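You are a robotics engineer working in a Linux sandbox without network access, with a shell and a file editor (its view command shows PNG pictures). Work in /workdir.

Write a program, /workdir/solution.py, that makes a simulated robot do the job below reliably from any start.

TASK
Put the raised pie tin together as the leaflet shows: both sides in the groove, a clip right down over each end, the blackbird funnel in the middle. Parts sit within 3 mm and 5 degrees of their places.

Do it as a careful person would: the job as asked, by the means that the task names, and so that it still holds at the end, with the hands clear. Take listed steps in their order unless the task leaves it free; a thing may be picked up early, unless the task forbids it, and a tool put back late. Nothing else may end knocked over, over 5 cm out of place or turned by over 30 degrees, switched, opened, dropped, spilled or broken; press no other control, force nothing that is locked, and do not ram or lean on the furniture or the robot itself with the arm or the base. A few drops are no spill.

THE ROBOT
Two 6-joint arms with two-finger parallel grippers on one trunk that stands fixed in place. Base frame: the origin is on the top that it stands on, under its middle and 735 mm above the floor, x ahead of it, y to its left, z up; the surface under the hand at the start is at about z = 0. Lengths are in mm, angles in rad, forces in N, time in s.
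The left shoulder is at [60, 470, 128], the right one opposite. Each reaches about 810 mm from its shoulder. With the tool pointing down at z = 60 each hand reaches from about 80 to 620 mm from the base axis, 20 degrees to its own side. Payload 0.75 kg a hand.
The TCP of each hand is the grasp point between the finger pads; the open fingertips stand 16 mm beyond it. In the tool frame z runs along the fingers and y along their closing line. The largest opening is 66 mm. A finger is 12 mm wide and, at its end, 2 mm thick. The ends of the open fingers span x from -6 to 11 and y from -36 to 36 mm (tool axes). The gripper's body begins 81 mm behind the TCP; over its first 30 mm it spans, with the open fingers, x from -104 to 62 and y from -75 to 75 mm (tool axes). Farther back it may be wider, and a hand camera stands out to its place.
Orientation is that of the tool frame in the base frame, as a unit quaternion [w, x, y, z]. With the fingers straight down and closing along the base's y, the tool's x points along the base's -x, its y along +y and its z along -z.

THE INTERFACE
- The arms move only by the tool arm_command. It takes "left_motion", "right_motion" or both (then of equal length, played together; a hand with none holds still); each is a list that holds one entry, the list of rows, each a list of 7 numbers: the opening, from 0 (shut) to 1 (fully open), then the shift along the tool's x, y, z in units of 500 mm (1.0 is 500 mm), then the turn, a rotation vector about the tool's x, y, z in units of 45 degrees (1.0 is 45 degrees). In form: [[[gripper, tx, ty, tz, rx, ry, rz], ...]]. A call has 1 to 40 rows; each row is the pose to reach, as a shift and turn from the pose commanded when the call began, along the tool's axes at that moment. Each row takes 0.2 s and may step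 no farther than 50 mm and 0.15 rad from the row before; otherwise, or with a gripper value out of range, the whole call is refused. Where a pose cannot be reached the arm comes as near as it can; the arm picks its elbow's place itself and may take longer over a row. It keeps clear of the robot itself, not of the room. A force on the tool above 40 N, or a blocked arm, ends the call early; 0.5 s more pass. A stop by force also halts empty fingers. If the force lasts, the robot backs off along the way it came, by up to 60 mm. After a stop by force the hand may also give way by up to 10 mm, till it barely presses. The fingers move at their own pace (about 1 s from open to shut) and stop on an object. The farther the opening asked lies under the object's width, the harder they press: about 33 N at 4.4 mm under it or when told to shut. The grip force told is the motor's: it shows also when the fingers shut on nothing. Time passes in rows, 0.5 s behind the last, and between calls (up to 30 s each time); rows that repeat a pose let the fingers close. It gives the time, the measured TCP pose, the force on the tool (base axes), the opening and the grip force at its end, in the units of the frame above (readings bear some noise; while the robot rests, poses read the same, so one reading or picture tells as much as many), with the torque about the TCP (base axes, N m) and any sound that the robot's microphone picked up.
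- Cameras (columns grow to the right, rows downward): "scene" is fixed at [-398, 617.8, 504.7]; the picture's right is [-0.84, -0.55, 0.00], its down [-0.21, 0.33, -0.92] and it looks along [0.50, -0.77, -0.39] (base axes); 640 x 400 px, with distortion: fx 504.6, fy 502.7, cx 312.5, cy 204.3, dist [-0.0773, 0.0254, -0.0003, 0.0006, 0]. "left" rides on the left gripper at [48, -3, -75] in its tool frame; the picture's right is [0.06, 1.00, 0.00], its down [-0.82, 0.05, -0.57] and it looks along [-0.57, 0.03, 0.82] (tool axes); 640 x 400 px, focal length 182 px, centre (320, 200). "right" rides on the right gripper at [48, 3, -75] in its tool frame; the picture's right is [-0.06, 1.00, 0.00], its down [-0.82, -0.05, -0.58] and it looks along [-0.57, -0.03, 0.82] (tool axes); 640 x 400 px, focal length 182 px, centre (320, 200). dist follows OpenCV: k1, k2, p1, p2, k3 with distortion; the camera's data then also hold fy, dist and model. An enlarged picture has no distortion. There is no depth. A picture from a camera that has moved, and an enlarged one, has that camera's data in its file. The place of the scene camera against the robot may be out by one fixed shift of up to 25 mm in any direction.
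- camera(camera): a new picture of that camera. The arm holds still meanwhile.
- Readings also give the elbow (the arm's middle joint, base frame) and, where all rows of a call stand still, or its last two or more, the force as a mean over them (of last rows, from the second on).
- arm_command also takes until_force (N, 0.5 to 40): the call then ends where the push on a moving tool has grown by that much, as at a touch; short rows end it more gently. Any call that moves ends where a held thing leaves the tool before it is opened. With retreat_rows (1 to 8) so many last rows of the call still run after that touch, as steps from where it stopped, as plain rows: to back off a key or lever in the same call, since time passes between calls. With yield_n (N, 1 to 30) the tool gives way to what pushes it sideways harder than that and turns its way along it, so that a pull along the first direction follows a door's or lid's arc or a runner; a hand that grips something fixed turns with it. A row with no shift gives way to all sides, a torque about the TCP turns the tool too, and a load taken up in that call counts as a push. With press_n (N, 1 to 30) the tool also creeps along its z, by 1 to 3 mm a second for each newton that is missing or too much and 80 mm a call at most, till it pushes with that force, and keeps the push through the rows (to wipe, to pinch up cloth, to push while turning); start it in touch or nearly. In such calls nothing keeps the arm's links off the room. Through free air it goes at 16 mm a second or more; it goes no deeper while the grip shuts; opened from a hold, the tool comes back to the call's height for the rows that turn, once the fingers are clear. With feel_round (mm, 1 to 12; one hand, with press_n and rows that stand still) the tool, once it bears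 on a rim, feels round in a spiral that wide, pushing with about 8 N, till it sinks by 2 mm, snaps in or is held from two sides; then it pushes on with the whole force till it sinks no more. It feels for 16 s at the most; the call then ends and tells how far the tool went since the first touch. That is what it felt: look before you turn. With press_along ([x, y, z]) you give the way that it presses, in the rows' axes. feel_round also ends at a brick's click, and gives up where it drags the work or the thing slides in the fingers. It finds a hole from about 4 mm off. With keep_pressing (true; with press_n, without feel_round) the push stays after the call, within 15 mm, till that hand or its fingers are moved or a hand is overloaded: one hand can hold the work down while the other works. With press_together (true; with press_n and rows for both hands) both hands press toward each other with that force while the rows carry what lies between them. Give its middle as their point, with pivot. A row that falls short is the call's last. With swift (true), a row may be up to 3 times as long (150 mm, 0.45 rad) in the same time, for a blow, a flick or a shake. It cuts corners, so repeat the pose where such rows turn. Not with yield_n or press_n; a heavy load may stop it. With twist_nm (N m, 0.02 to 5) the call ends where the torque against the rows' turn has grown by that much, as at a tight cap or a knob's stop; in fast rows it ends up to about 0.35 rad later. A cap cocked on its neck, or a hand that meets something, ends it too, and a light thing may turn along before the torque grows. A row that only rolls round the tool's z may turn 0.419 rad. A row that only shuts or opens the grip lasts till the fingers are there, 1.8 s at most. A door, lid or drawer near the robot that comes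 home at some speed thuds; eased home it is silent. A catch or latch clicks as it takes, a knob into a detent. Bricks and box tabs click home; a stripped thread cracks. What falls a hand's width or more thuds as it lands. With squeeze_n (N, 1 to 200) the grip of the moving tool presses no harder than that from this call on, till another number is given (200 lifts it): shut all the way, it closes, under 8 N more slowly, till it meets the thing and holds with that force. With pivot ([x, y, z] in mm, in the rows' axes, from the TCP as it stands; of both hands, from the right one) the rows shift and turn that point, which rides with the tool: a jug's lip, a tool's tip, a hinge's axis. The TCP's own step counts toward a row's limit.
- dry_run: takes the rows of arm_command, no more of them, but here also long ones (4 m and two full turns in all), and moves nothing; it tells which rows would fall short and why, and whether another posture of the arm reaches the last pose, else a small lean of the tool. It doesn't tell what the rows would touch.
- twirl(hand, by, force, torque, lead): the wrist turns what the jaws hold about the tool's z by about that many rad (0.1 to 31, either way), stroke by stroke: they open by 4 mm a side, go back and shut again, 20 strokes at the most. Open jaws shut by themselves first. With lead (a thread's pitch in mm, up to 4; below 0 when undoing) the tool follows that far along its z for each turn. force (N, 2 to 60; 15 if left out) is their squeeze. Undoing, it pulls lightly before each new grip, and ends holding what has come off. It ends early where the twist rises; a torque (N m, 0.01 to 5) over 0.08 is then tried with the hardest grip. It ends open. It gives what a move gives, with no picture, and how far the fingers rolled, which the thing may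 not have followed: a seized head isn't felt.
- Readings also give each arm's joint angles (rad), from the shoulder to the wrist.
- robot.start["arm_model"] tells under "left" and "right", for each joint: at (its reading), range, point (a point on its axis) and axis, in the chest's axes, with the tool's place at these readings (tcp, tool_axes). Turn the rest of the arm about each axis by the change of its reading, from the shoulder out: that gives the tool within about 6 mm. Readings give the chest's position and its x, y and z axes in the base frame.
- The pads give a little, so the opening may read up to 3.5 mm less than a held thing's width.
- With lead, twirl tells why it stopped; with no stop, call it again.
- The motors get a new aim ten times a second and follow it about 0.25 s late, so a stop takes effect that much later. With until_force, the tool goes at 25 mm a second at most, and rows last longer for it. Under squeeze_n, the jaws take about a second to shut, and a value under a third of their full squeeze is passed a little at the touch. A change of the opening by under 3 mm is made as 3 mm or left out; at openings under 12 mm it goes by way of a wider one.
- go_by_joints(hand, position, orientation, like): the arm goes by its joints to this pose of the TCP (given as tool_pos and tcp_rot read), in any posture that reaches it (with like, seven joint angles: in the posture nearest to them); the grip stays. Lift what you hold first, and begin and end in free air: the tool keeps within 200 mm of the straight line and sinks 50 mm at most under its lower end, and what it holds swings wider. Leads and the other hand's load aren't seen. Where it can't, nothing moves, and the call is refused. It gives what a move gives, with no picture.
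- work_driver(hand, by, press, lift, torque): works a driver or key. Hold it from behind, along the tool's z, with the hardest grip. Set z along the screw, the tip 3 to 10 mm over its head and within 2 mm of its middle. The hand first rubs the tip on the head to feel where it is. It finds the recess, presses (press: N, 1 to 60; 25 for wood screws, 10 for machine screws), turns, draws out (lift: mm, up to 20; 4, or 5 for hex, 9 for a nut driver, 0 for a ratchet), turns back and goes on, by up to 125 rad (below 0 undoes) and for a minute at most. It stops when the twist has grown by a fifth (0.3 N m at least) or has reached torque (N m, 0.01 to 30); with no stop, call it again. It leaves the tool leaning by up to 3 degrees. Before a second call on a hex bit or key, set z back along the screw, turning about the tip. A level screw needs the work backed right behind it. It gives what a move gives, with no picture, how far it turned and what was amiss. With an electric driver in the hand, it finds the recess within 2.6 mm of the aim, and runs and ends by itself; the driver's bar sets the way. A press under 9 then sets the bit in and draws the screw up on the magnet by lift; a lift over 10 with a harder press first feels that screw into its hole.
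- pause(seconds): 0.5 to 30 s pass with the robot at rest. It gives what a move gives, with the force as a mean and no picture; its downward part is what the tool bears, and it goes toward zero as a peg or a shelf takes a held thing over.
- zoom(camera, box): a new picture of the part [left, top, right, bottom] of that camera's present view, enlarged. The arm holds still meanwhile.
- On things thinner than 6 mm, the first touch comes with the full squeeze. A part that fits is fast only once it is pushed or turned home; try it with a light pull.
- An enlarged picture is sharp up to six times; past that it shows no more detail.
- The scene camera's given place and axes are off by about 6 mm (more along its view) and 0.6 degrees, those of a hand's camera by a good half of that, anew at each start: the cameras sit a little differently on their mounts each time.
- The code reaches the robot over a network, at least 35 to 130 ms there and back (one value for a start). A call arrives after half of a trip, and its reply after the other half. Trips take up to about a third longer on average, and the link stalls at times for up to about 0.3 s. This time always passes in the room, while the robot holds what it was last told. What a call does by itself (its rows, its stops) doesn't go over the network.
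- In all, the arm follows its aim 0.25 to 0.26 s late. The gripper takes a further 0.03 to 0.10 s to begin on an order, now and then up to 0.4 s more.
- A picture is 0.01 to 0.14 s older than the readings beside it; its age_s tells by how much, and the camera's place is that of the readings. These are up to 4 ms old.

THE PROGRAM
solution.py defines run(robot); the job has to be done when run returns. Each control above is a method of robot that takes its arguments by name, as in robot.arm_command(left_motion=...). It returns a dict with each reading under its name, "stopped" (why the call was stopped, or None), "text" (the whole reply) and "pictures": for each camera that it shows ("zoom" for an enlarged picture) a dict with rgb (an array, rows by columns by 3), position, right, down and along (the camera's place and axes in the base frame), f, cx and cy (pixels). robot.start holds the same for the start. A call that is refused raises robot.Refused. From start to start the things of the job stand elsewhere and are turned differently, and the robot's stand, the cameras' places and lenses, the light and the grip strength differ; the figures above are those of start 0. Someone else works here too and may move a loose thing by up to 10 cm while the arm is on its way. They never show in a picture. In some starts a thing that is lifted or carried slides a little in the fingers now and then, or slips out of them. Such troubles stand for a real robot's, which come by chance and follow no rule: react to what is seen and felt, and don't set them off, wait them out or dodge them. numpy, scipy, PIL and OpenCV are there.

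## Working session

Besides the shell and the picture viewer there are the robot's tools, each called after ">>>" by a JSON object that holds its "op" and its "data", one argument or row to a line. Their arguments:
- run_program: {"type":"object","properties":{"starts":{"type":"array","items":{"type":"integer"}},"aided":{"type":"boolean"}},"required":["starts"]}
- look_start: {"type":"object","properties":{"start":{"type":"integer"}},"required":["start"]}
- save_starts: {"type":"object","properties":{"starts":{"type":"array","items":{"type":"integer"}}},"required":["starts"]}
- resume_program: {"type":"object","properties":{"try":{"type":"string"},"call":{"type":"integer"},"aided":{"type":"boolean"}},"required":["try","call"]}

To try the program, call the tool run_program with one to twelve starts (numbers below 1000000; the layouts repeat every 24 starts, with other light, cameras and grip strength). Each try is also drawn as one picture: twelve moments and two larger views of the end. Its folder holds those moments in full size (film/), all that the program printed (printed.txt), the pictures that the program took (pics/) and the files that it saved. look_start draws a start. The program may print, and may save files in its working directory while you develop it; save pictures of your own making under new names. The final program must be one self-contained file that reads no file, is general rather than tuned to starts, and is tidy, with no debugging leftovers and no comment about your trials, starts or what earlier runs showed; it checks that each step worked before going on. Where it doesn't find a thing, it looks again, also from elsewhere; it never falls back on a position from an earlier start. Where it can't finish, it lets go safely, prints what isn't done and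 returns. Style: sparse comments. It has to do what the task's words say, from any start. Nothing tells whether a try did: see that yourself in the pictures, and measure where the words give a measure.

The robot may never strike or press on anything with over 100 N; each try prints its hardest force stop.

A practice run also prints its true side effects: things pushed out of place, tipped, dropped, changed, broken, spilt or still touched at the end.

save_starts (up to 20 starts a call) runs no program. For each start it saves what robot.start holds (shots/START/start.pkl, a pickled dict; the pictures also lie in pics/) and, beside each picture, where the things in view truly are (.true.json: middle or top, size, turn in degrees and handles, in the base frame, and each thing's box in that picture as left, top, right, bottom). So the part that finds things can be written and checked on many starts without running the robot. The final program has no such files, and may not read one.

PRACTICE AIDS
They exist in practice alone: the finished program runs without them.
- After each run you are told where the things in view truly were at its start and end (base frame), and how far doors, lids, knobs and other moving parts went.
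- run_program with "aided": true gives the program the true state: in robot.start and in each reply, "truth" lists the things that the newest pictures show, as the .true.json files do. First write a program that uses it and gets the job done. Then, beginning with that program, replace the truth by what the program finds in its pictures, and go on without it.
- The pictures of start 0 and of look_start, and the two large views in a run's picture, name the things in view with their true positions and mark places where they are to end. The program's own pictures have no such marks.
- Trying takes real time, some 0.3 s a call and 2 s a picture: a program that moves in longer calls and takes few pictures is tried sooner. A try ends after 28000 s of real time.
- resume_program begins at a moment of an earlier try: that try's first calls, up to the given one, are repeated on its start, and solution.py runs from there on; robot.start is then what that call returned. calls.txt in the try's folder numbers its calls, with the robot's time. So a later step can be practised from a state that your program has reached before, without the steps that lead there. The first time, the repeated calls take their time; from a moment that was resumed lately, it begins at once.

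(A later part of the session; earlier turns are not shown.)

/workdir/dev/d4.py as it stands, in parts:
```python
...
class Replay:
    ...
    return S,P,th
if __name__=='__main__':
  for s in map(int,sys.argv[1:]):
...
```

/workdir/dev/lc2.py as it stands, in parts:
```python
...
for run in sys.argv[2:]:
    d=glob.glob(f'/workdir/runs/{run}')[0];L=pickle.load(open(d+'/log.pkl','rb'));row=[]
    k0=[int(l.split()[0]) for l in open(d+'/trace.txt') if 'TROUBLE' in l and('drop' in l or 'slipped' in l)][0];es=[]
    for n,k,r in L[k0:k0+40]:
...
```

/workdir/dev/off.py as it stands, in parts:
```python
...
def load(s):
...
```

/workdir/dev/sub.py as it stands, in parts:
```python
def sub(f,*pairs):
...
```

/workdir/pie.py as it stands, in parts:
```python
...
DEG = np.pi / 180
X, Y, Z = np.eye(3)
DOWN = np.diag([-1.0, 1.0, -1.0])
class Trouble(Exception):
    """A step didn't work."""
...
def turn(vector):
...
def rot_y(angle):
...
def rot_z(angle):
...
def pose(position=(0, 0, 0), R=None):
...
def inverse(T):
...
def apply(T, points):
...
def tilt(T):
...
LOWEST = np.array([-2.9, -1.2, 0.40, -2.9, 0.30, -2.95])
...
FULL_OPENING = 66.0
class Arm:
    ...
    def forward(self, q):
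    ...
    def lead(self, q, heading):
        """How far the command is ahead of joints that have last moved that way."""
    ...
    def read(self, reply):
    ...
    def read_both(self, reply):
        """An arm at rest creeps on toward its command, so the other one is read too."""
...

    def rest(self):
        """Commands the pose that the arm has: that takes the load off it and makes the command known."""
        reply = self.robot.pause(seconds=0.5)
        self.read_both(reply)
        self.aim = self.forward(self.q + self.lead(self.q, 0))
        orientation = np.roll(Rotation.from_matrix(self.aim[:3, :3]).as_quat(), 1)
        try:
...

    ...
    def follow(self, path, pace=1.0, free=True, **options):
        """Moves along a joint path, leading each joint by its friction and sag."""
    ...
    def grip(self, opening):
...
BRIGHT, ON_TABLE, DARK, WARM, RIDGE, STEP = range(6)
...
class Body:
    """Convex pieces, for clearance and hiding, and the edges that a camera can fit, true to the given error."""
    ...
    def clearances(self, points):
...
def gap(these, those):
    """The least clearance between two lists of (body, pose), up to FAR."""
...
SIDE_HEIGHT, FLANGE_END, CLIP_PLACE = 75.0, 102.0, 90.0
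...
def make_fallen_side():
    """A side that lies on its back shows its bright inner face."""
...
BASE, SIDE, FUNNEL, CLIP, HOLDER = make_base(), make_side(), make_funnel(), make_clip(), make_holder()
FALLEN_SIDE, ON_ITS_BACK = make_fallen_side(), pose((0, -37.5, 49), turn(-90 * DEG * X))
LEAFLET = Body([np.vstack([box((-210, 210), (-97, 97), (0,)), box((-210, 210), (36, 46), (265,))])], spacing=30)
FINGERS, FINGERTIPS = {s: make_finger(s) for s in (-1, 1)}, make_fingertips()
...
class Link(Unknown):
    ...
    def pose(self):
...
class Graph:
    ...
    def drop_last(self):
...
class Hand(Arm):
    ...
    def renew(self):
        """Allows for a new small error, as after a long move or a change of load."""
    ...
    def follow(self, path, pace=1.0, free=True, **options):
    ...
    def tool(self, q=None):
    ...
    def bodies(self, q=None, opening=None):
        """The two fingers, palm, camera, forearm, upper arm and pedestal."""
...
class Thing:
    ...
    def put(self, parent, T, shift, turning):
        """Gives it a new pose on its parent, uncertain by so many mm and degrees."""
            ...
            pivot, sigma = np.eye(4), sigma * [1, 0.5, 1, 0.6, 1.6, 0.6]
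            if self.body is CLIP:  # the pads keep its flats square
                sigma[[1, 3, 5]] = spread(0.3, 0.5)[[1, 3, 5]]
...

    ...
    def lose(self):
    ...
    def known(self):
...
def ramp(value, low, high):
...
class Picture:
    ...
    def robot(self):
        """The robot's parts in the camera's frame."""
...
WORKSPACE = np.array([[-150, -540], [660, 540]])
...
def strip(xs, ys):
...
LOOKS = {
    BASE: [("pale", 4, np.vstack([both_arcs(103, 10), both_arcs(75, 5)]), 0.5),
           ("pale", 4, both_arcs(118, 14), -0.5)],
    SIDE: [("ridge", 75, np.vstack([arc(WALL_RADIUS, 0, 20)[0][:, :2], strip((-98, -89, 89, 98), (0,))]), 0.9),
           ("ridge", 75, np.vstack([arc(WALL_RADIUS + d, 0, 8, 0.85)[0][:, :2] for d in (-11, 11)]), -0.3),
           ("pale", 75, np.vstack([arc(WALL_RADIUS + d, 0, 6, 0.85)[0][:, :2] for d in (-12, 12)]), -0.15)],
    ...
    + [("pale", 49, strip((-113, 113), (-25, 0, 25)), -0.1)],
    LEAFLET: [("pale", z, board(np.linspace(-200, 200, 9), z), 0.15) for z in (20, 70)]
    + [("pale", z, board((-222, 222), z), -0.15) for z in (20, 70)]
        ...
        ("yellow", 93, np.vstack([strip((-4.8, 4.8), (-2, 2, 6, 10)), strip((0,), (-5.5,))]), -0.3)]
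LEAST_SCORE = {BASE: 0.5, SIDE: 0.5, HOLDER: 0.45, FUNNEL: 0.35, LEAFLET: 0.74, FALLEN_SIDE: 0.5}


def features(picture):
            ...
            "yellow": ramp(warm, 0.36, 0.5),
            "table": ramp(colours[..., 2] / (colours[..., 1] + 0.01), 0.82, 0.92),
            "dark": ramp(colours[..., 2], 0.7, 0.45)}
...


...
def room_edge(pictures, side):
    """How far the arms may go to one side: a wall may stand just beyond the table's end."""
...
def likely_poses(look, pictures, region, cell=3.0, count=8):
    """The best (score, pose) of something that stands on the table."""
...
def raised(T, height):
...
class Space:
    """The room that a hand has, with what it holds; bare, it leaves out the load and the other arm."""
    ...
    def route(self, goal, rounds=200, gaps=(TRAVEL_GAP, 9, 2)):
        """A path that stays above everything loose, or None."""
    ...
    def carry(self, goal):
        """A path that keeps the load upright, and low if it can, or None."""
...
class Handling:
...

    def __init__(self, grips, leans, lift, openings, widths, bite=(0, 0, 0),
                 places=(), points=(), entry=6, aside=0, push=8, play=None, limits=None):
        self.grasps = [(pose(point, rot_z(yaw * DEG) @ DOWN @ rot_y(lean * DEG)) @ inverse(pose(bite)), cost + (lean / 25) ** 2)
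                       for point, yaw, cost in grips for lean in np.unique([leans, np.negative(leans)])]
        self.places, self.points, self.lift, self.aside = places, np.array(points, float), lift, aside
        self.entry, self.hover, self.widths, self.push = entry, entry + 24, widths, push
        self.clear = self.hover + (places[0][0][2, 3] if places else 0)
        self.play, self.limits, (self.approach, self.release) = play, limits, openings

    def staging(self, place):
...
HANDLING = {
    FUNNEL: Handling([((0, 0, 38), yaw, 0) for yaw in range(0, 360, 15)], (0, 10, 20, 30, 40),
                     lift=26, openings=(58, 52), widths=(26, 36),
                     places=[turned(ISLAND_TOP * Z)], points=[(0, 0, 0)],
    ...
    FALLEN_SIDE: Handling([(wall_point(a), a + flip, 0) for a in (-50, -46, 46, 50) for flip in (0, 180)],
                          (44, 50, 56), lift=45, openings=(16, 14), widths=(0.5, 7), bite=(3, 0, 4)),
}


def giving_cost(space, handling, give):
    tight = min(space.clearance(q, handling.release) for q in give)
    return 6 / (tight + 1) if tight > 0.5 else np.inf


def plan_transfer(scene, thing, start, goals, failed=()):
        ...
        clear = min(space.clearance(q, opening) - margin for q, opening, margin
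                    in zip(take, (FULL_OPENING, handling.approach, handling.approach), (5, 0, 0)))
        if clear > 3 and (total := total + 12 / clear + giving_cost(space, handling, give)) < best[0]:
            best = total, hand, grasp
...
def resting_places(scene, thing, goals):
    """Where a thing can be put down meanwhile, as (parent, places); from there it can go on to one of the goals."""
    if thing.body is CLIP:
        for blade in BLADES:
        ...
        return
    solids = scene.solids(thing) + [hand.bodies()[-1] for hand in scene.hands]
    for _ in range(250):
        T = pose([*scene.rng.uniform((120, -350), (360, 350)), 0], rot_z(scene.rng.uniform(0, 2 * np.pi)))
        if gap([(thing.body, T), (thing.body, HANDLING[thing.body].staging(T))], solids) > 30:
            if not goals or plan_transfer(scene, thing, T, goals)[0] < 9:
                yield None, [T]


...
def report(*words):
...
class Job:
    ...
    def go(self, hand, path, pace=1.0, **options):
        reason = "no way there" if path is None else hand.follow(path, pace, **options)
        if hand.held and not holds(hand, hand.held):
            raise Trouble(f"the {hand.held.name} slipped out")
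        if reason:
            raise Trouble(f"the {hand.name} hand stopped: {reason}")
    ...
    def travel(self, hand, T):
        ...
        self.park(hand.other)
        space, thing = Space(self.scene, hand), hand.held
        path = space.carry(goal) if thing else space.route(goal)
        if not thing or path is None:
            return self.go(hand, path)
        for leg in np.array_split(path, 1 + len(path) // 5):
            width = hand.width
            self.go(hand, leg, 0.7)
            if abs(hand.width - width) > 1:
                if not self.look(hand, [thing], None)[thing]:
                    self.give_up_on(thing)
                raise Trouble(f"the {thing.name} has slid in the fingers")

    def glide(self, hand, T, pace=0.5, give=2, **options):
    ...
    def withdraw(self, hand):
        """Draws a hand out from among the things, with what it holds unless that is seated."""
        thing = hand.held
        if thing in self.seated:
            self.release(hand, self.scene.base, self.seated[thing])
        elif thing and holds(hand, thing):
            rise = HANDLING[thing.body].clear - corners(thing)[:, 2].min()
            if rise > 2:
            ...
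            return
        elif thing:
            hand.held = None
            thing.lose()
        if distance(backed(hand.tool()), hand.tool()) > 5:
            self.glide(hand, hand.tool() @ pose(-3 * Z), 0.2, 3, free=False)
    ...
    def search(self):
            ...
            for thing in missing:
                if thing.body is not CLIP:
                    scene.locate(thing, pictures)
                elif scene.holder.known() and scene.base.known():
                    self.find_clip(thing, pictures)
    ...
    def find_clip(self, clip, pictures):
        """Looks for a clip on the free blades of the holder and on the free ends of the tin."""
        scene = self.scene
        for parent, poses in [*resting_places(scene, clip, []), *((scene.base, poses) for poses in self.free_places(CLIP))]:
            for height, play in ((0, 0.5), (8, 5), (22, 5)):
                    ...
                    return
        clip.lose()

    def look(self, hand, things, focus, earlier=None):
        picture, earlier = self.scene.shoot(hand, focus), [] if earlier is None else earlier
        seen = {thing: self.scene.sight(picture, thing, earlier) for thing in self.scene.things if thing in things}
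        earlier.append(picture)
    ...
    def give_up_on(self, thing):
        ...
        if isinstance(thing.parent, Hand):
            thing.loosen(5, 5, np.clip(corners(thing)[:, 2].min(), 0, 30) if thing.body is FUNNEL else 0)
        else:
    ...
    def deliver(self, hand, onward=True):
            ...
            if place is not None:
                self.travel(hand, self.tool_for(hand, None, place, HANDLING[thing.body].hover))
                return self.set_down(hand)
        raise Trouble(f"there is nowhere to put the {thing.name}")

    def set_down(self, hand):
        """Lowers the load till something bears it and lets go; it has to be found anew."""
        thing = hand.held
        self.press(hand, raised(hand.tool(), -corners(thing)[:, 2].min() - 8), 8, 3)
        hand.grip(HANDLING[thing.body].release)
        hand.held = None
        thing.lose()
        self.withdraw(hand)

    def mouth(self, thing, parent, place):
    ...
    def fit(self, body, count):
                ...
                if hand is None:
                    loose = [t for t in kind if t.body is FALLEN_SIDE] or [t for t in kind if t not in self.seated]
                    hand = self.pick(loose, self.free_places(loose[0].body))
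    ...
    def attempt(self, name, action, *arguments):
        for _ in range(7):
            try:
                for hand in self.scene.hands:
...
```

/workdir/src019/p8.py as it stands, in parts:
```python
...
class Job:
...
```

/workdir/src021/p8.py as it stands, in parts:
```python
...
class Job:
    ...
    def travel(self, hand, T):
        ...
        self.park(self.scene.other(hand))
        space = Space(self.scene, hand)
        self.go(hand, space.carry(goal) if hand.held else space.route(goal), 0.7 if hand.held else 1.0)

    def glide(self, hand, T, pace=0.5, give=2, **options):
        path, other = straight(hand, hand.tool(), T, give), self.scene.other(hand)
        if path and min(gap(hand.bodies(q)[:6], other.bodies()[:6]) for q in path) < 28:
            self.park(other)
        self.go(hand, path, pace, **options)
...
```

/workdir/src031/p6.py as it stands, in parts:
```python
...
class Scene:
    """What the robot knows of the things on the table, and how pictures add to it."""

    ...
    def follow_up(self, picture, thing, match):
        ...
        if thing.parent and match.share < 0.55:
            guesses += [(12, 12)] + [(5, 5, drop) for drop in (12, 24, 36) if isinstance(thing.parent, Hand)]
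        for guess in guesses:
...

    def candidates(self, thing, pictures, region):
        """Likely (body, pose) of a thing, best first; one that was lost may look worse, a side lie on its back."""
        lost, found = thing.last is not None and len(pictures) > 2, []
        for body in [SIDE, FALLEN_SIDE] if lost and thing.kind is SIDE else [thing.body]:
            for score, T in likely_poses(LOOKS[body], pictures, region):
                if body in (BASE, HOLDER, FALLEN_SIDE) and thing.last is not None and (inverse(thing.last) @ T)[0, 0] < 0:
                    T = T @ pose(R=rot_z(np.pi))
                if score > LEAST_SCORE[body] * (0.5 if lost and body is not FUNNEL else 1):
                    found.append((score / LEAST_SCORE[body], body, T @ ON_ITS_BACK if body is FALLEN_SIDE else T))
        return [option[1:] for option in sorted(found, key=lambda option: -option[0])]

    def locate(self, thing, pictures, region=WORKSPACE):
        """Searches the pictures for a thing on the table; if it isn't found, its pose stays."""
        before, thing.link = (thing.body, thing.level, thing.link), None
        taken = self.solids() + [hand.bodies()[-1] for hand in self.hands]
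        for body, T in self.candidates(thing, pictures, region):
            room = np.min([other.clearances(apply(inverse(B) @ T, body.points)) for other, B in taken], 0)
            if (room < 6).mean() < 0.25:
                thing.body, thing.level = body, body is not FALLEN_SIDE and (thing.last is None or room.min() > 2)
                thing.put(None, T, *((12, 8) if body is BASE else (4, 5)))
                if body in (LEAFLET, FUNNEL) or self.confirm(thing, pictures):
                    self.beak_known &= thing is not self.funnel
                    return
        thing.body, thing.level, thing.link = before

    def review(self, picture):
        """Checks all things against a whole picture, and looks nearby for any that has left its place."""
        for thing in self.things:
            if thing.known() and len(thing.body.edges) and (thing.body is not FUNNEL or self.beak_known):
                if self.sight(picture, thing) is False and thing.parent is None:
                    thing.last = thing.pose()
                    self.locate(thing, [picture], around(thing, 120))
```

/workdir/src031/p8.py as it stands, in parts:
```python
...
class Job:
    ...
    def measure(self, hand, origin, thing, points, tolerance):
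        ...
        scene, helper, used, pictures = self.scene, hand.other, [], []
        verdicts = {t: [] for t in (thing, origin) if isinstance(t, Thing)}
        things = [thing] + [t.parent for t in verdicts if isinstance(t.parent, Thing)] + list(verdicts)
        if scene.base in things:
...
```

View /tmp/m.png

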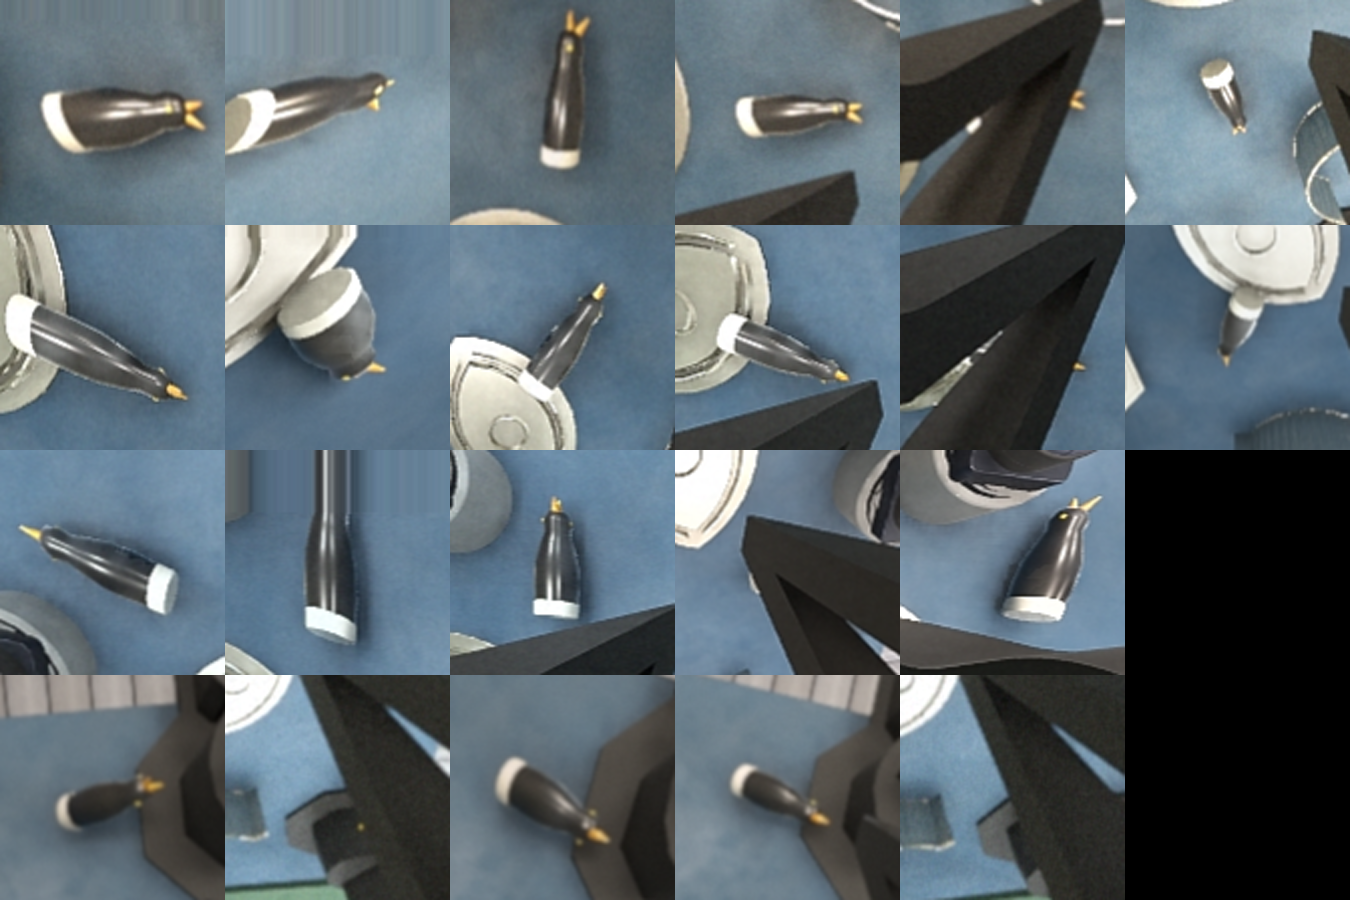

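```bash
cd /workdir/dev
python - <<'EOF'
from sub import sub
sub('p1',('''    def rest(self):
        """Commands the pose that the arm has: that takes the load off it and makes the command known."""
        reply = self.robot.pause(seconds=0.5)
        self.read_both(reply)
        self.aim = self.forward(self.q + self.lead(self.q, 0))
''','''    def rest(self, bend=0.0):
        """Commands the pose that the arm has, its elbow bent by so much more:
        that takes the load off it and makes the command known."""
        reply = self.robot.pause(seconds=0.5)
        self.read_both(reply)
        self.aim = self.forward(self.q + self.lead(self.q, 0) + bend * np.array([0, -0.5, 1, 0, -0.5, 0]))
'''))
sub('p2',('''FALLEN_SIDE, ON_ITS_BACK = make_fallen_side(), pose((0, -37.5, 49), turn(-90 * DEG * X))
''','''FALLEN_SIDE, FALLEN_CLIP = make_fallen_side(), Body(CLIP.pieces, CLIP.edges, spacing=8, least_share=0.5, error=0.3)
FALLEN_FUNNEL = Body(FUNNEL.pieces, FUNNEL.edges[FUNNEL.edges["kind"] != WARM], least_share=0.52, error=0.4)
FALLEN = {SIDE: FALLEN_SIDE, FUNNEL: FALLEN_FUNNEL, CLIP: FALLEN_CLIP}
# How a fallen part can lie: flat on the table, or else propped up on something.
LYING = {FALLEN_SIDE: [pose((0, -37.5, 49), turn(-90 * DEG * X))],
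         FALLEN_FUNNEL: [pose((-46, 0, z), rot_y(angle * DEG)) for z, angle in ((17, 92), (27, 102), (16, 76), (14, 60), (11, 44))],
         FALLEN_CLIP: [pose((-34 * s, 0, floor + z), rot_y(s * 90 * DEG) @ rot_z(roll * DEG))
                       for floor in (0, 10) for z, roll in ((4.5, 0), (7.5, 90)) for s in (1, -1)]}
'''))
sub('p3',('if self.body is CLIP:  # the pads','if self.kind is CLIP:  # the pads'))
sub('p5',('''    LEAFLET: [("pale", z, board''','''    FALLEN_FUNNEL: [("dark", 18, strip(np.linspace(-26, 22, 5), (-5, 5)), 0.3), ("dark", 18, strip((-25, 0, 25), (-26, 26)), -0.2),
                    ("pale", 26, strip((-41,), (-7, 0, 7)), 0.3), ("pale", 18, strip((-41,), (-26, 26)), -0.05),
                    ("yellow", 15, strip((51,), (0,)), 0.15)],
    FALLEN_CLIP: [(name, 10, strip(np.linspace(-28, 28, 7), ys), weight) for name in ("yellow", "copper")
                  for ys, weight in (((-4, 4), 0.25), ((-16, 16), -0.2))] + [("copper", 10, strip((-44, 44), (0,)), -0.1)],
    LEAFLET: [("pale", z, board'''),
('''LEAFLET: 0.74, FALLEN_SIDE: 0.5}''','''LEAFLET: 0.74,
               FALLEN_SIDE: 0.5, FALLEN_FUNNEL: 0.4, FALLEN_CLIP: 0.4}'''),
('''            "table": ramp(''','''            "copper": ramp(warm, 0.5, 0.62),
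            "table": ramp('''))
s=open('../src/p6.py').read()
a=s.index('    def candidates(');b=s.index('    def review(')
s=s[:a]+'''    def candidates(self, thing, pictures, region):
        """Likely (body, poses) of a thing, best first; one that was lost may look worse, or have fallen over."""
        lost, found = thing.last is not None and len(pictures) > 2, []
        if thing.kind is CLIP and thing.last is not None and thing.last[2, 2] > 0.9 and thing.last[2, 3] < 5:
            found.append((np.inf, CLIP, [thing.last]))
        for body in (thing.kind, FALLEN.get(thing.kind)) if lost else [thing.body]:
            for score, T in likely_poses(LOOKS[body], pictures, region) if body in LOOKS else []:
                if body in (BASE, HOLDER, FALLEN_SIDE) and thing.last is not None and (inverse(thing.last) @ T)[0, 0] < 0:
                    T = T @ pose(R=rot_z(np.pi))
                if score > LEAST_SCORE[body] * (0.5 if lost and body is not FUNNEL else 1):
                    found.append((score / LEAST_SCORE[body], body, [T @ P for P in LYING.get(body, [np.eye(4)])]))
        return [option[1:] for option in sorted(found, key=lambda option: -option[0])]

    def support(self, thing, T, pictures):
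        """How well the pictures bear out a pose of a thing that has none."""
        thing.put(None, T, 4, 5)
        matches = [self.match_thing(picture, thing) for picture in pictures]
        self.graph.drop_last()
        thing.link = None
        return sum(match.count * match.share ** 2 for match in matches)

    def locate(self, thing, pictures, region=WORKSPACE):
        """Searches the pictures for a thing on the table; if it isn't found, its pose stays."""
        before, thing.link = (thing.body, thing.level, thing.link), None
        taken = self.solids() + [hand.bodies()[-1] for hand in self.hands]
        for body, poses in self.candidates(thing, pictures, region):
            thing.body, thing.level = body, False
            T = max(poses, key=lambda T: self.support(thing, T, pictures)) if len(poses) > 1 else poses[0]
            room = np.min([other.clearances(apply(inverse(B) @ T, body.points)) for other, B in taken], 0)
            if (room < (-3 if body in LYING else 6)).mean() < 0.25:
                thing.level = body not in (*LYING, CLIP) and (thing.last is None or room.min() > 2)
                thing.put(None, T, *((12, 8) if body is BASE else (4, 5)))
                if body in (LEAFLET, FUNNEL) or self.confirm(thing, pictures):
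                    self.beak_known &= thing is not self.funnel
                    return
        thing.body, thing.level, thing.link = before

'''+s[b:]
s=s.replace('for drop in (12, 24, 36) if','for drop in (12, 24, 36, 48) if')
open('../src/p6.py','w').write(s)
sub('p7',('''    def __init__(self, grips, leans, lift, openings, widths, bite=(0, 0, 0),
''','''    def __init__(self, grips, leans, lift, openings, widths, bite=(0, 0, 0), margin=3,
'''),
('''        self.grasps = [(pose(point, rot_z(yaw * DEG) @ DOWN @ rot_y(lean * DEG)) @ inverse(pose(bite)), cost + (lean / 25) ** 2)
''','''        self.grasps = [(pose(point, rot_z(yaw * DEG) @ DOWN @ rot_y(lean * DEG)) @ inverse(pose(bite)),
                        cost + ((abs(lean) - leans[0]) / 25) ** 2)
'''),
('''        self.entry, self.hover, self.widths, self.push = entry, entry + 24, widths, push
''','''        self.entry, self.hover, self.widths, self.push, self.margin = entry, entry + 24, widths, push, margin
'''),
('openings=(58, 52), widths=(26, 36)','openings=(58, 52), widths=(15, 36)'),
('''                          (44, 50, 56), lift=45, openings=(16, 14), widths=(0.5, 7), bite=(3, 0, 4)),
}
''','''                          (44, 50, 56), lift=45, openings=(16, 14), widths=(0.5, 7), bite=(3, 0, 4)),
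    FALLEN_FUNNEL: Handling([((0, 0, z), yaw, (38 - z) / 6) for z in (24, 38) for yaw in (0, 180)],
                            (45, 55, 70, 90, 110), lift=40, openings=(54, 50), widths=(15, 36), bite=(3, 0, 6)),
    FALLEN_CLIP: Handling([((0, 0, 60), yaw, 0) for yaw in (0, 90, 180, 270)], (40, 48, 56, 70, 90, 110),
                          lift=40, openings=(28, 26), widths=(6, 18), bite=(3, 0, 14.5), margin=-1.5),
}
# By its lower rim a fallen side can be moved, though not stood up.
HANDLING[FALLEN_SIDE].grasps += [(pose(SIDE_HEIGHT * Z, rot_y(np.pi)) @ T, cost) for T, cost in HANDLING[FALLEN_SIDE].grasps]
'''),
('''                    in zip(take, (FULL_OPENING, handling.approach, handling.approach), (5, 0, 0)))
        if clear > 3 and (total := total + 12 / clear + giving_cost(space, handling, give)) < best[0]:''',
'''                    in zip(take, (FULL_OPENING, handling.approach, handling.approach), (8, handling.margin, 3)))
        if clear > 0 and (total := total + 12 / (clear + 3) + giving_cost(space, handling, give)) < best[0]:'''),
('''    return 6 / (tight + 1) if tight > 0.5 else np.inf''','''    return 6 / (max(tight, 0) + 1) if tight > handling.margin - 2.5 else np.inf'''),
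('''    solids = scene.solids(thing) + [hand.bodies()[-1] for hand in scene.hands]
    for _ in range(250):
        T = pose([*scene.rng.uniform((120, -350), (360, 350)), 0], rot_z(scene.rng.uniform(0, 2 * np.pi)))
        if gap([(thing.body, T), (thing.body, HANDLING[thing.body].staging(T))], solids) > 30:
            if not goals or plan_transfer(scene, thing, T, goals)[0] < 9:
                yield None, [T]
''','''    solids = scene.solids(thing) + [hand.bodies()[-1] for hand in scene.hands]
    for rest in [np.eye(4), *LYING.get(thing.body, [])[:1]]:
        spots = [pose((x, y, 0), rot_z(yaw)) @ rest for x, y, yaw in scene.rng.uniform((120, -350, 0), (360, 350, 6.3), (250, 3))]
        spots = [T for T in spots if gap([(thing.body, T), (thing.body, HANDLING[thing.body].staging(T))], solids) > 30]
        yield from ((None, [T]) for T in spots if not goals or plan_transfer(scene, thing, T, goals)[0] < 9)
        goals = spots[:12]
'''),
('''    """Where a thing can be put down meanwhile, as (parent, places); from there it can go on to one of the goals."""''',
'''    """Where a thing can be put down meanwhile, as (parent, places); from there it can go on to one of the goals.
    A fallen thing is stood up, or else laid where it can be."""'''))
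sub('p8',('''        reason = "no way there" if path is None else hand.follow(path, pace, **options)
        if hand.held and not holds(hand, hand.held):
            raise Trouble(f"the {hand.held.name} slipped out")
''','''        thing, width = hand.held, hand.width
        reason = "no way there" if path is None else hand.follow(path, pace, **options)
        if thing and not holds(hand, thing):
            raise Trouble(f"the {thing.name} slipped out")
        if thing and abs(hand.width - width) > 1:
            if not self.look(hand, [thing], None)[thing]:
                self.give_up_on(thing)
            raise Trouble(f"the {thing.name} has slid in the fingers")
'''),
('''        space, thing = Space(self.scene, hand), hand.held
        path = space.carry(goal) if thing else space.route(goal)
        if not thing or path is None:
            return self.go(hand, path)
        for leg in np.array_split(path, 1 + len(path) // 5):
            width = hand.width
            self.go(hand, leg, 0.7)
            if abs(hand.width - width) > 1:
                if not self.look(hand, [thing], None)[thing]:
                    self.give_up_on(thing)
                raise Trouble(f"the {thing.name} has slid in the fingers")
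''','''        space = Space(self.scene, hand)
        path = space.carry(goal) if hand.held else space.route(goal)
        if not hand.held or path is None:
            return self.go(hand, path)
        for leg in np.array_split(path, 1 + len(path) // 5):
            self.go(hand, leg, 0.7)
'''),
('''        thing = hand.held
        if thing in self.seated:
            self.release(''','''        thing = hand.held
        if hand.q[2] < LOWEST[2] - 0.05:  # a stretched elbow could bend the wrong way
            hand.rest(bend=0.55 - hand.q[2])
        if thing in self.seated:
            self.release('''),
('''        elif thing:
            hand.held = None
            thing.lose()
''','''        elif thing:
            self.let_go(hand)
'''),
('''                if thing.body is not CLIP:
                    scene.locate(thing, pictures)
''','''                if thing.kind is not CLIP:
                    scene.locate(thing, pictures)
'''),
('''        """Looks for a clip on the free blades of the holder and on the free ends of the tin."""
        scene = self.scene
''','''        """Looks for a clip on the free blades of the holder, on the free ends of the tin and on the table."""
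        scene, clip.body, last = self.scene, CLIP, clip.last
'''),
('''                    return
        clip.lose()
''','''                    return
        clip.lose()
        clip.last = last
        scene.locate(clip, pictures)
'''),
('''np.clip(corners(thing)[:, 2].min(), 0, 30) if''','''np.clip(corners(thing)[:, 2].min(), 0, 45) if'''),
('''                self.travel(hand, self.tool_for(hand, None, place, HANDLING[thing.body].hover))
                return self.set_down(hand)
''','''                self.travel(hand, self.tool_for(hand, None, place, HANDLING[thing.body].hover))
                self.measure(hand, hand, thing, np.zeros((1, 3)), 1.2)
                self.glide(hand, self.tool_for(hand, None, place, 10), 0.3)
                report('   over the table', place[:3, 3].round(), round(tilt(thing.pose()) / DEG))
                return self.set_down(hand)
'''),
('''        """Lowers the load till something bears it and lets go; it has to be found anew."""
        thing = hand.held
        self.press(hand, raised(hand.tool(), -corners(thing)[:, 2].min() - 8), 8, 3)
        hand.grip(HANDLING[thing.body].release)
        hand.held = None
        thing.lose()
        self.withdraw(hand)
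''','''        """Lowers the load till something bears it."""
        self.press(hand, raised(hand.tool(), -corners(hand.held)[:, 2].min() - 8), 8, 3)
        self.let_go(hand)
        self.withdraw(hand)

    def let_go(self, hand):
        """What the hand held has to be found anew."""
        hand.held.lose()
        hand.grip(HANDLING[hand.held.body].release)
        hand.held = None
'''),
('''[t for t in kind if t.body is FALLEN_SIDE] or''','''[t for t in kind if t.body in LYING] or'''),
('''        for _ in range(7):
            try:''','''        for _ in range(9):
            try:'''))
EOF
cd .. && sh build.sh && cd dev && cat > d25.py <<'EOF'
"""d25.py RUN[:call] ...: searches the survey after a drop"""
from off import *
import pie,glob
from d4 import Replay
from multiprocessing import Pool
np.set_printoptions(precision=1,suppress=True,linewidth=170)
def after(a):
    run,*k=a.split(':');d=glob.glob(f'/workdir/runs/{run}')[0];L=pickle.load(open(d+'/log.pkl','rb'))
    k0=int(k[0]) if k else [int(l.split()[0]) for l in open(d+'/trace.txt') if 'TROUBLE' in l and('drop' in l or 'slipped' in l)][-1]
    R=Replay(L);J=Job(R);S=J.scene
    def pics(a,b):
        P=[]
        for n,k,r in L[a:b]:
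            if n=='camera' and len(P)<8: R.r=r;h=S.hands[k['camera']=='right'];h.renew();P.append(S.shoot(h));P[-1].rgb=r['pictures'][h.name]['rgb'];P[-1].truth=r['truth']
            elif n!='zoom' and n!='camera' and len(P)<8: S.hands[0].read_both(r)
        return P
    P=pics(1,24)
    for t in S.things[:6]: S.locate(t,P)
    for c in S.clips: J.find_clip(c,P)
    S.room[:,1]=min(-600,room_edge(P,-1)),max(600,room_edge(P,1))
    P=pics(k0,k0+25);T=list({(e['name'],round(e['centre'][0]/9),round(e['centre'][1]/9)):e for p in P for e in p.truth}.values())
    mid=lambda t:apply(t.pose(),{'side':(0,24.5,37.5),'funnel':(0,0,46),'clip':(0,0,34)}[t.name])
    of=lambda t:[e for e in T if t.name in e['name'] and 'holder' not in e['name']]
    moved=[t for t in S.things if t.known() and t.name in('side','funnel','clip') and min([np.linalg.norm(mid(t)-e['centre']) for e in of(t)]+[99])>14]
    for t in moved: t.lose()
    for t in moved:
        for poses in J.free_places(t.kind):
            t.put(S.base,poses[0],1,1)
            if min([np.linalg.norm(mid(t)-e['centre'])+e['tilt'] for e in of(t)]+[99])<12: J.seated[t]=poses[0];break
            t.link=t.parent=None
    return J,S,P,[t for t in moved if t.link is None],mid,of
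def one(a):
    J,S,P,lost,mid,of=after(a);o=[]
    for t in lost:
        t0=time.time()
        for b in(t.kind,FALLEN[t.kind]):
            if b in LOOKS: o.append(f'   scores {[(round(float(s),2),*X[:2,3].round().astype(int).tolist()) for s,X in likely_poses(LOOKS[b],P,WORKSPACE,count=3)]}')
        n=len(S.graph.sightings);(J.find_clip if t.kind is CLIP else S.locate)(t,P)
        if t.link is None: o.append(f'{a} {t.name} NOT FOUND {time.time()-t0:.0f}s {[(e["centre"],e["tilt"]) for e in of(t) if e["tilt"]>9]}');continue
        c=mid(t);e=min(of(t),key=lambda e:np.linalg.norm(c-e['centre']))
        o.append(f"{a} {t.name} {'lying' if t.body in LYING else 'upright'} {[f'{m.count}/{len(m.edges)}' for _,_,m in S.graph.sightings[n:]]} err {c-e['centre']} tilt {tilt(t.pose())/DEG:.0f}/{e['tilt']} axis {t.pose()[:3,2]} xz {t.pose()[2,0]:.1f} {time.time()-t0:.0f}s")
        if t.body in LYING:
            t0=time.time()
            try: _,h,g,(p,poses)=J.plan([t],[]);o.append(f'   plan {h.name} lean {np.arccos(-g[2,2])/DEG:.0f} to {poses[0][:3,3]} tilt {tilt(poses[0])/DEG:.0f} {time.time()-t0:.0f}s')
            except Trouble as x: o.append(f'   {x} {time.time()-t0:.0f}s')
    return '\n'.join(o)
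if __name__=='__main__':
    with Pool(2) as p: print(*p.map(one,sys.argv[1:],1),sep='\n')
EOF
python d25.py 026_start201 026_start203 031_start429 031_start431 031_start431:159 029_start402 026_start209 026_start210 030_start412
```

```text
   scores [(0.72, 48, -285), (0.66, 81, -240), (0.39, 447, 63)]
   scores [(0.46, 105, 525), (0.45, 51, -249), (0.43, 114, 429)]
026_start201 funnel lying ['71/82', '64/82', '64/82', '61/84', '62/85', '56/85'] err [ 3.8 -1.5 -3.3] tilt 94/92 axis [-0.1  1.  -0.1] xz -1.0 5s
   no hand can move the funnel 41s
   scores [(0.52, 117, -207), (0.47, 141, -258), (0.45, 450, -21)]
   scores [(0.46, 462, -24), (0.42, 93, 396), (0.41, 90, 534)]
026_start203 funnel NOT FOUND 5s [([245.0, 67.0, 18.0], 102)]
   scores [(0.62, 30, -252), (0.61, 24, -195), (0.5, 450, 75)]
   scores [(0.51, 75, 84), (0.44, 90, 384), (0.41, 9, -231)]
031_start429 funnel lying ['76/82', '67/85', '50/69', '53/78', '36/54'] err [-0.3 -1.3 -0.6] tilt 92/92 axis [-1.   0.2 -0. ] xz -1.0 4s
   plan left lean 90 to [234.2 143.5  17. ] tilt 92 14s
   scores [(0.62, 63, -222), (0.39, 81, -174), (0.35, 423, -60)]
   scores [(0.75, 48, 330), (0.48, 84, 384), (0.42, 594, -231)]
031_start431 funnel lying ['69/84', '54/84'] err [-13.3   1.4 -16.5] tilt 51/44 axis [0.  0.8 0.6] xz -0.7 3s
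   plan left lean 70 to [272. -61.   0.] tilt 0 0s
   scores [(0.37, 87, -195), (0.3, -45, -357), (0.3, 93, 360)]
   scores [(0.65, 75, 333), (0.5, -69, -354), (0.49, 105, 420)]
031_start431:159 funnel lying ['58/78', '55/82'] err [-11.8   0.5 -21.2] tilt 78/64 axis [0.3 0.9 0.2] xz -1.0 3s
   no hand can move the funnel 28s
   scores [(0.53, 48, -234), (0.31, 60, 375), (0.31, 42, -201)]
029_start402 clip lying ['67/79', '50/63'] err [-7.6  2.4 -7.8] tilt 88/90 axis [ 0.2 -1.   0. ] xz 1.0 3s
   plan right lean 70 to [ 145.7 -263.4    0. ] tilt 0 0s
   scores [(0.61, 183, -51), (0.35, 498, 39), (0.32, 120, -141)]
026_start209 clip lying ['81/82', '97/116', '99/119', '23/24', '59/119'] err [-0.3  0.6  0.7] tilt 90/90 axis [-0.7  0.7 -0. ] xz -1.0 5s
   plan right lean 70 to [ 209.7 -296.2    0. ] tilt 0 0s
   scores [(0.44, 33, -213), (0.29, 201, -129), (0.27, 561, 117)]
026_start210 clip lying ['31/31', '80/116', '22/22', '67/109', '65/116'] err [-8.  -1.2 -0.2] tilt 98/93 axis [ 0.7 -0.7 -0.1] xz 1.0 5s
   no hand can move the clip 130s
   scores [(0.21, 201, 39), (0.12, 45, 531), (0.06, -123, 216)]
   scores [(0.77, 36, 150), (0.6, 42, 186), (0.56, 27, 117)]
030_start412 side lying ['46/47', '63/79', '36/39', '19/22'] err [-0.8  3.7  1.9] tilt 90/90 axis [-1.   0.3  0. ] xz 0.0 4s
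   plan left lean 124 to [234.6 310.5  49. ] tilt 90 10s
```

```bash
cd /workdir/dev && cat > d30.py <<'EOF'
"""d30.py RUN...: feature maps round a lying thing"""
from d25 import *
def maps(a):
    J,S,P,lost,mid,of=after(a);t=lost[0];e=[e for e in of(t) if e['tilt']>9][0];c=e['centre'];ims=[]
    g=np.stack(np.meshgrid(c[0]+np.arange(-80,80,1.),c[1]+np.arange(-80,80,1.),indexing='ij'),-1)
    for n,z in(('dark',18),('pale',24),('yellow',14),('table',18)) if t.name=='funnel' else (('yellow',c[2]+2),('copper',c[2]+2),('dark',c[2]+2),('pale',c[2]+2)):
        ims.append(((top_view(P,n,z,g)+1)*127).astype(np.uint8))
    return np.hstack(ims)
if __name__=='__main__':
    with Pool(2) as p: r=p.map(maps,sys.argv[1:],1)
    r+=[0*r[0]]*(len(r)%2)
    cv2.imwrite('/tmp/m.png',np.vstack([np.hstack(r[k:k+2]) for k in range(0,len(r),2)]))
EOF
python d30.py 026_start201 026_start203 031_start429 031_start431 029_start402 026_start209 026_start210
```

```text
(no output)
```

View /tmp/m.png

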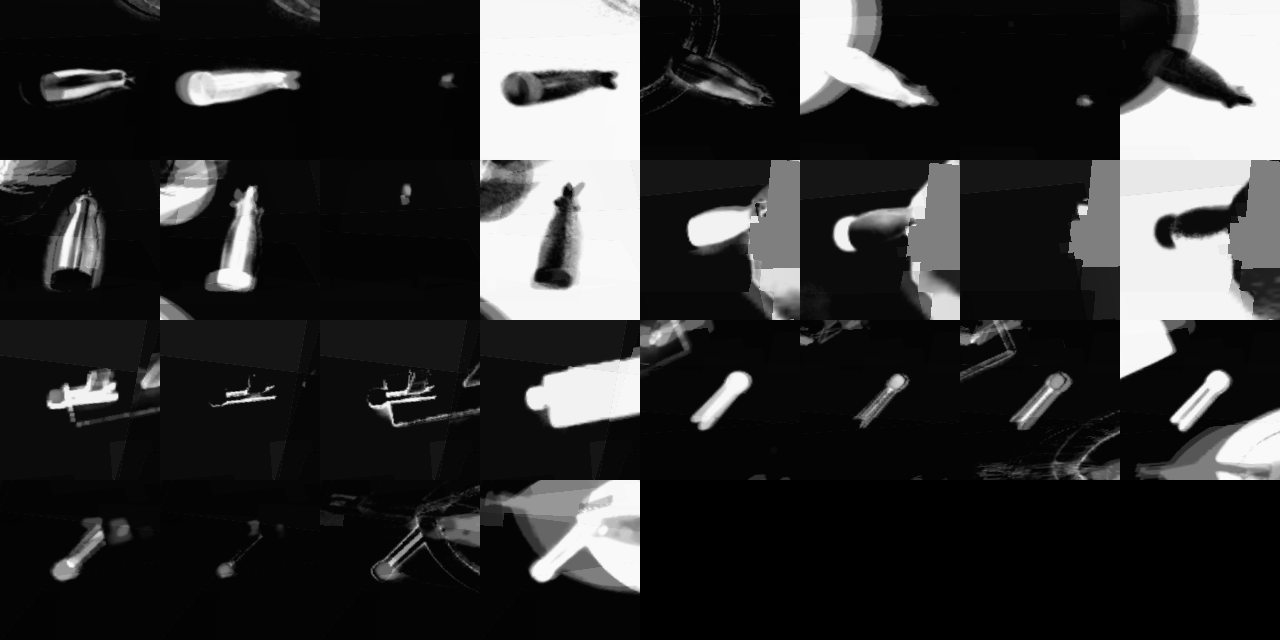

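```bash
cd /workdir/dev && python - <<'EOF'
from sub import sub
s=open('../src/p5.py').read()
a=s.index('    FALLEN_FUNNEL: [');b=s.index('    LEAFLET: [("pale"')
s=s[:a]+'''    FALLEN_FUNNEL: [("table", 18, np.vstack([strip((-40, -25, -10, 5), (-8, 8)), strip((20, 35), (0,))]), -0.35),
                    ("table", 18, np.vstack([strip((-30, -10, 10), (-25, 25)), strip((25, 40), (-19, 19))]), 0.3),
                    ("pale", 24, strip((-41,), (-7, 0, 7)), 0.15), ("yellow", 14, strip((52,), (0,)), 0.2)],
    FALLEN_CLIP: [(name, 10, strip(np.linspace(-28, 28, 7), ys), weight * share)
                  for name, weight in (("yellow", 0.7), ("pale", 0.3)) for ys, share in (((-4, 4), 0.55), ((-16, 16), -0.45))],
'''+s[b:]
s=s.replace('''            "copper": ramp(warm, 0.5, 0.62),\n''','').replace('FALLEN_FUNNEL: 0.4, FALLEN_CLIP: 0.4','FALLEN_FUNNEL: 0.5, FALLEN_CLIP: 0.5')
open('../src/p5.py','w').write(s)
sub('p2',('((17, 92), (27, 102)','((17.5, 92), (27, 102)'))
s=open('../src/p6.py').read()
a=s.index('    def support(');b=s.index('    def review(')
s=s[:a]+'''    def support(self, thing, T, pictures):
        """How well the pictures bear out a pose of a thing that has none."""
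        thing.put(None, T, 6, 7)
        matches = [self.match_thing(picture, thing) for picture in pictures]
        self.graph.drop_last()
        thing.link = None
        return sum(match.count * match.share ** 2 for match in matches)

    def locate(self, thing, pictures, region=WORKSPACE):
        """Searches the pictures for a thing on the table; if it isn't found, its pose stays."""
        before, thing.link = (thing.body, thing.level, thing.link), None
        taken = self.solids() + [hand.bodies()[-1] for hand in self.hands]

        def room(T):
            return np.min([other.clearances(apply(inverse(B) @ T, thing.body.points)) for other, B in taken], 0)

        for thing.body, poses in self.candidates(thing, pictures, region):
            thing.level, fallen = False, thing.body in LYING
            if poses := [T for T in poses if (room(T) < (-1.5 if fallen else 6)).mean() < 0.25]:
                T = max(poses, key=lambda T: self.support(thing, T, pictures)) if fallen else poses[0]
                thing.level = not fallen and thing.kind is not CLIP and (thing.last is None or room(T).min() > 2)
                thing.put(None, T, *((12, 8) if thing.body is BASE else (6, 7) if fallen else (4, 5)))
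                if thing.body in (LEAFLET, FUNNEL) or self.confirm(thing, pictures):
                    self.beak_known &= thing is not self.funnel
                    return
        thing.body, thing.level, thing.link = before

'''+s[b:]
open('../src/p6.py','w').write(s)
sub('p8',('''        verdicts = {t: [] for t in (thing, origin) if isinstance(t, Thing)}
''','''        verdicts = {t: [] for t in (thing, origin) if isinstance(t, Thing) and distance(t.pose(), thing.pose()) < 220}
'''),
('''                    loose = [t for t in kind if t.body in LYING] or [t for t in kind if t not in self.seated]
''','''                    loose = [t for t in kind if t.body in LYING][:1] or [t for t in kind if t not in self.seated]
                    if loose[0].body in LYING:
                        farther = self.scene.hands[int(loose[0].pose()[1, 3] > 0)]
                        self.measure(farther, self.scene.base, loose[0], loose[0].body.points, 1.2)
'''))
EOF
cd .. && sh build.sh && cd dev && python d25.py 026_start201 026_start203 031_start429 031_start431 031_start431:159 029_start402 026_start209 026_start210 030_start412
```

```text
   scores [(0.72, 48, -285), (0.66, 81, -240), (0.39, 447, 63)]
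   scores [(0.59, 234, 93), (0.59, 45, -246), (0.48, -39, -282)]
026_start201 funnel lying ['77/80', '67/82', '67/82', '61/86', '59/85', '56/85'] err [ 3.8 -1.7 -4. ] tilt 94/92 axis [-0.1  1.  -0.1] xz -1.0 4s
   no hand can move the funnel 46s
   scores [(0.52, 117, -207), (0.47, 141, -258), (0.45, 450, -21)]
   scores [(0.67, 246, 66), (0.48, 120, -234), (0.42, -87, -366)]
026_start203 funnel lying ['74/80', '70/79', '60/83', '48/86'] err [ 1.5 -1.1 -2.8] tilt 104/102 axis [ 0.4  0.9 -0.2] xz -1.0 4s
   plan left lean 45 to [353.6 258.8   0. ] tilt 0 1s
   scores [(0.62, 30, -252), (0.61, 24, -195), (0.5, 450, 75)]
   scores [(0.65, 75, 87), (0.51, 9, -204), (0.48, -36, -162)]
031_start429 funnel lying ['75/83', '68/85', '53/69', '60/81', '37/54'] err [-0.6 -1.1 -0.4] tilt 92/92 axis [-1.   0.2 -0. ] xz -1.0 4s
   no hand can move the funnel 44s
   scores [(0.62, 63, -222), (0.39, 81, -174), (0.35, 423, -60)]
   scores [(0.67, 45, 330), (0.49, 453, -42), (0.47, 534, 18)]
031_start431 funnel lying ['73/84', '53/84'] err [-12.1   0.5 -12.6] tilt 46/44 axis [0.1 0.7 0.7] xz -0.7 3s
   plan left lean 55 to [ 244.7 -121.1    0. ] tilt 0 1s
   scores [(0.37, 87, -195), (0.3, -45, -357), (0.3, 93, 360)]
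   scores [(0.6, 69, 333), (0.45, 66, -198), (0.42, 36, -351)]
031_start431:159 funnel lying ['70/82', '59/82'] err [-12.6   1.2 -21.1] tilt 72/64 axis [0.3 0.9 0.3] xz -0.9 2s
   no hand can move the funnel 37s
   scores [(0.58, 48, -240), (0.34, 42, -207), (0.31, 561, 117)]
029_start402 clip lying ['67/77', '41/53'] err [-8.2  1.8 -9.5] tilt 92/90 axis [ 0.1 -1.  -0. ] xz 1.0 3s
   plan right lean 90 to [ 172.5 -191.     0. ] tilt 0 3s
   scores [(0.83, 183, -54), (0.43, 498, 39), (0.32, 114, -105)]
026_start209 clip lying ['81/81', '79/82', '111/120', '96/119', '23/24'] err [-0.3  0.4  0.9] tilt 91/90 axis [-0.7  0.7 -0. ] xz -1.0 4s
   plan left lean 56 to [244.6 320.2   0. ] tilt 0 1s
   scores [(0.5, 204, -132), (0.46, 36, -216), (0.35, 561, 117)]
026_start210 clip lying ['32/32', '22/22', '82/116', '71/112'] err [-8.  -1.7 -0.4] tilt 98/93 axis [ 0.7 -0.7 -0.1] xz 1.0 5s
   no hand can move the clip 116s
   scores [(0.21, 201, 39), (0.12, 45, 531), (0.06, -123, 216)]
   scores [(0.77, 36, 150), (0.6, 42, 186), (0.56, 27, 117)]
030_start412 side lying ['45/47', '64/79', '36/39', '19/22'] err [-0.7  3.8  2.1] tilt 90/90 axis [-1.   0.3  0. ] xz 0.0 4s
   plan left lean 124 to [316.1 312.   49. ] tilt 90 33s
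```

```bash
cd /workdir/dev && cat > d31.py <<'EOF'
"""d31.py RUN...: which grasps of the lying thing are feasible, and what limits them"""
from d25 import *
def why(a):
    J,S,P,lost,mid,of=after(a);t=lost[0];(J.find_clip if t.kind is CLIP else S.locate)(t,P);H=HANDLING[t.body];o=[a+f' lowest {corners(t)[:,2].min():.1f}']
    T=t.pose();T=raised(T,max(0,-corners(t)[:,2].min()))
    for h in S.hands:
        sp=Space(S,h,[t],bare=True)
        for g,c in H.grasps:
            if (T@g)[2,2]>-.3: continue
            take=H.taking(h,T,g)
            if take: o.append(f'{h.name[0]}{np.arccos(-g[2,2])/DEG:.0f}:'+'/'.join(f'{sp.clearance(q,w):.0f}' for q,w in zip(take,(66,H.approach,H.approach))))
    t.put(None,T,1,1);t0=time.time();sp=list(itertools.islice(resting_places(S,t,[]),400));o.append(f'\n   up {sum(tilt(p[0])<.1 for _,p in sp)} lying {sum(tilt(p[0])>.1 for _,p in sp)} {time.time()-t0:.0f}s')
    try: _,h,g,(p,poses)=J.plan([t],[]);o.append(f'   plan {h.name} lean {np.arccos(-g[2,2])/DEG:.0f} to {poses[0][:3,3]} tilt {tilt(poses[0])/DEG:.0f}')
    except Trouble as x: o.append(f'   {x}')
    return ' '.join(o)
if __name__=='__main__':
    with Pool(2) as p: print(*p.map(why,sys.argv[1:],1),sep='\n')
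EOF
python d31.py 026_start201 031_start429 031_start431:159 026_start210
```

```text
026_start201 lowest -3.8 l70:30/3/23 l70:30/3/27 l90:30/4/30 l110:30/3/30 l70:30/1/24 l70:30/2/29 l90:30/3/30 l110:30/2/30 r110:30/3/30 r110:30/3/30 r110:30/2/30 r110:30/2/30 
   up 107 lying 42 39s    plan left lean 70 to [320.2  78.8  17.5] tilt 92
031_start429 lowest -0.2 l110:30/2/30 l90:21/-3/8 l70:-19/-24/-15 l55:-19/-29/-12 l45:-39/-27/-19 l45:-31/-29/-15 l55:-19/-30/-12 l70:-21/-21/-10 l90:30/-1/13 l110:30/2/30 l110:30/1/23 l90:21/-6/-1 l70:-20/-24/-17 l55:-6/-28/-15 l45:-54/-29/-16 l45:-45/-30/-15 l55:-13/-29/-14 l70:-16/-22/-16 l90:30/-4/4 l110:30/2/25 r110:30/2/30 r90:21/-3/8 r70:-19/-24/-15 r55:-24/-30/-21 r70:-21/-21/-10 r90:30/-1/13 r110:30/2/30 r110:30/1/23 r90:21/-6/-1 r70:-20/-24/-17 r70:-19/-22/-16 r90:30/-4/4 r110:30/2/25 
   up 98 lying 50 30s    no hand can move the funnel
031_start431:159 lowest -16.8 l110:30/10/10 l90:30/10/13 l70:21/-22/7 l55:3/-39/-15 l55:-3/-11/-2 l70:26/-3/7 l90:30/10/12 l110:22/10/10 l110:30/-3/-3 l90:30/-1/-1 l70:10/-18/-2 l55:10/-39/-11 l55:10/-17/-10 l70:15/-12/-2 l90:30/-1/-1 l110:30/-3/-3 
   up 95 lying 21 32s    plan left lean 90 to [187.8 -88.3  17.5] tilt 92
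026_start210 lowest -3.3 r40:30/-4/30 r48:30/-1/30 r56:30/-1/30 r70:30/0/30 r90:30/2/30 r110:30/1/24 r110:30/-6/24 r90:30/2/30 r70:30/0/30 r56:30/-0/30 r48:30/-7/30 r40:30/-28/12 
   up 167 lying 111 101s    plan right lean 56 to [ 181.9 -251.8    0. ] tilt 0
```

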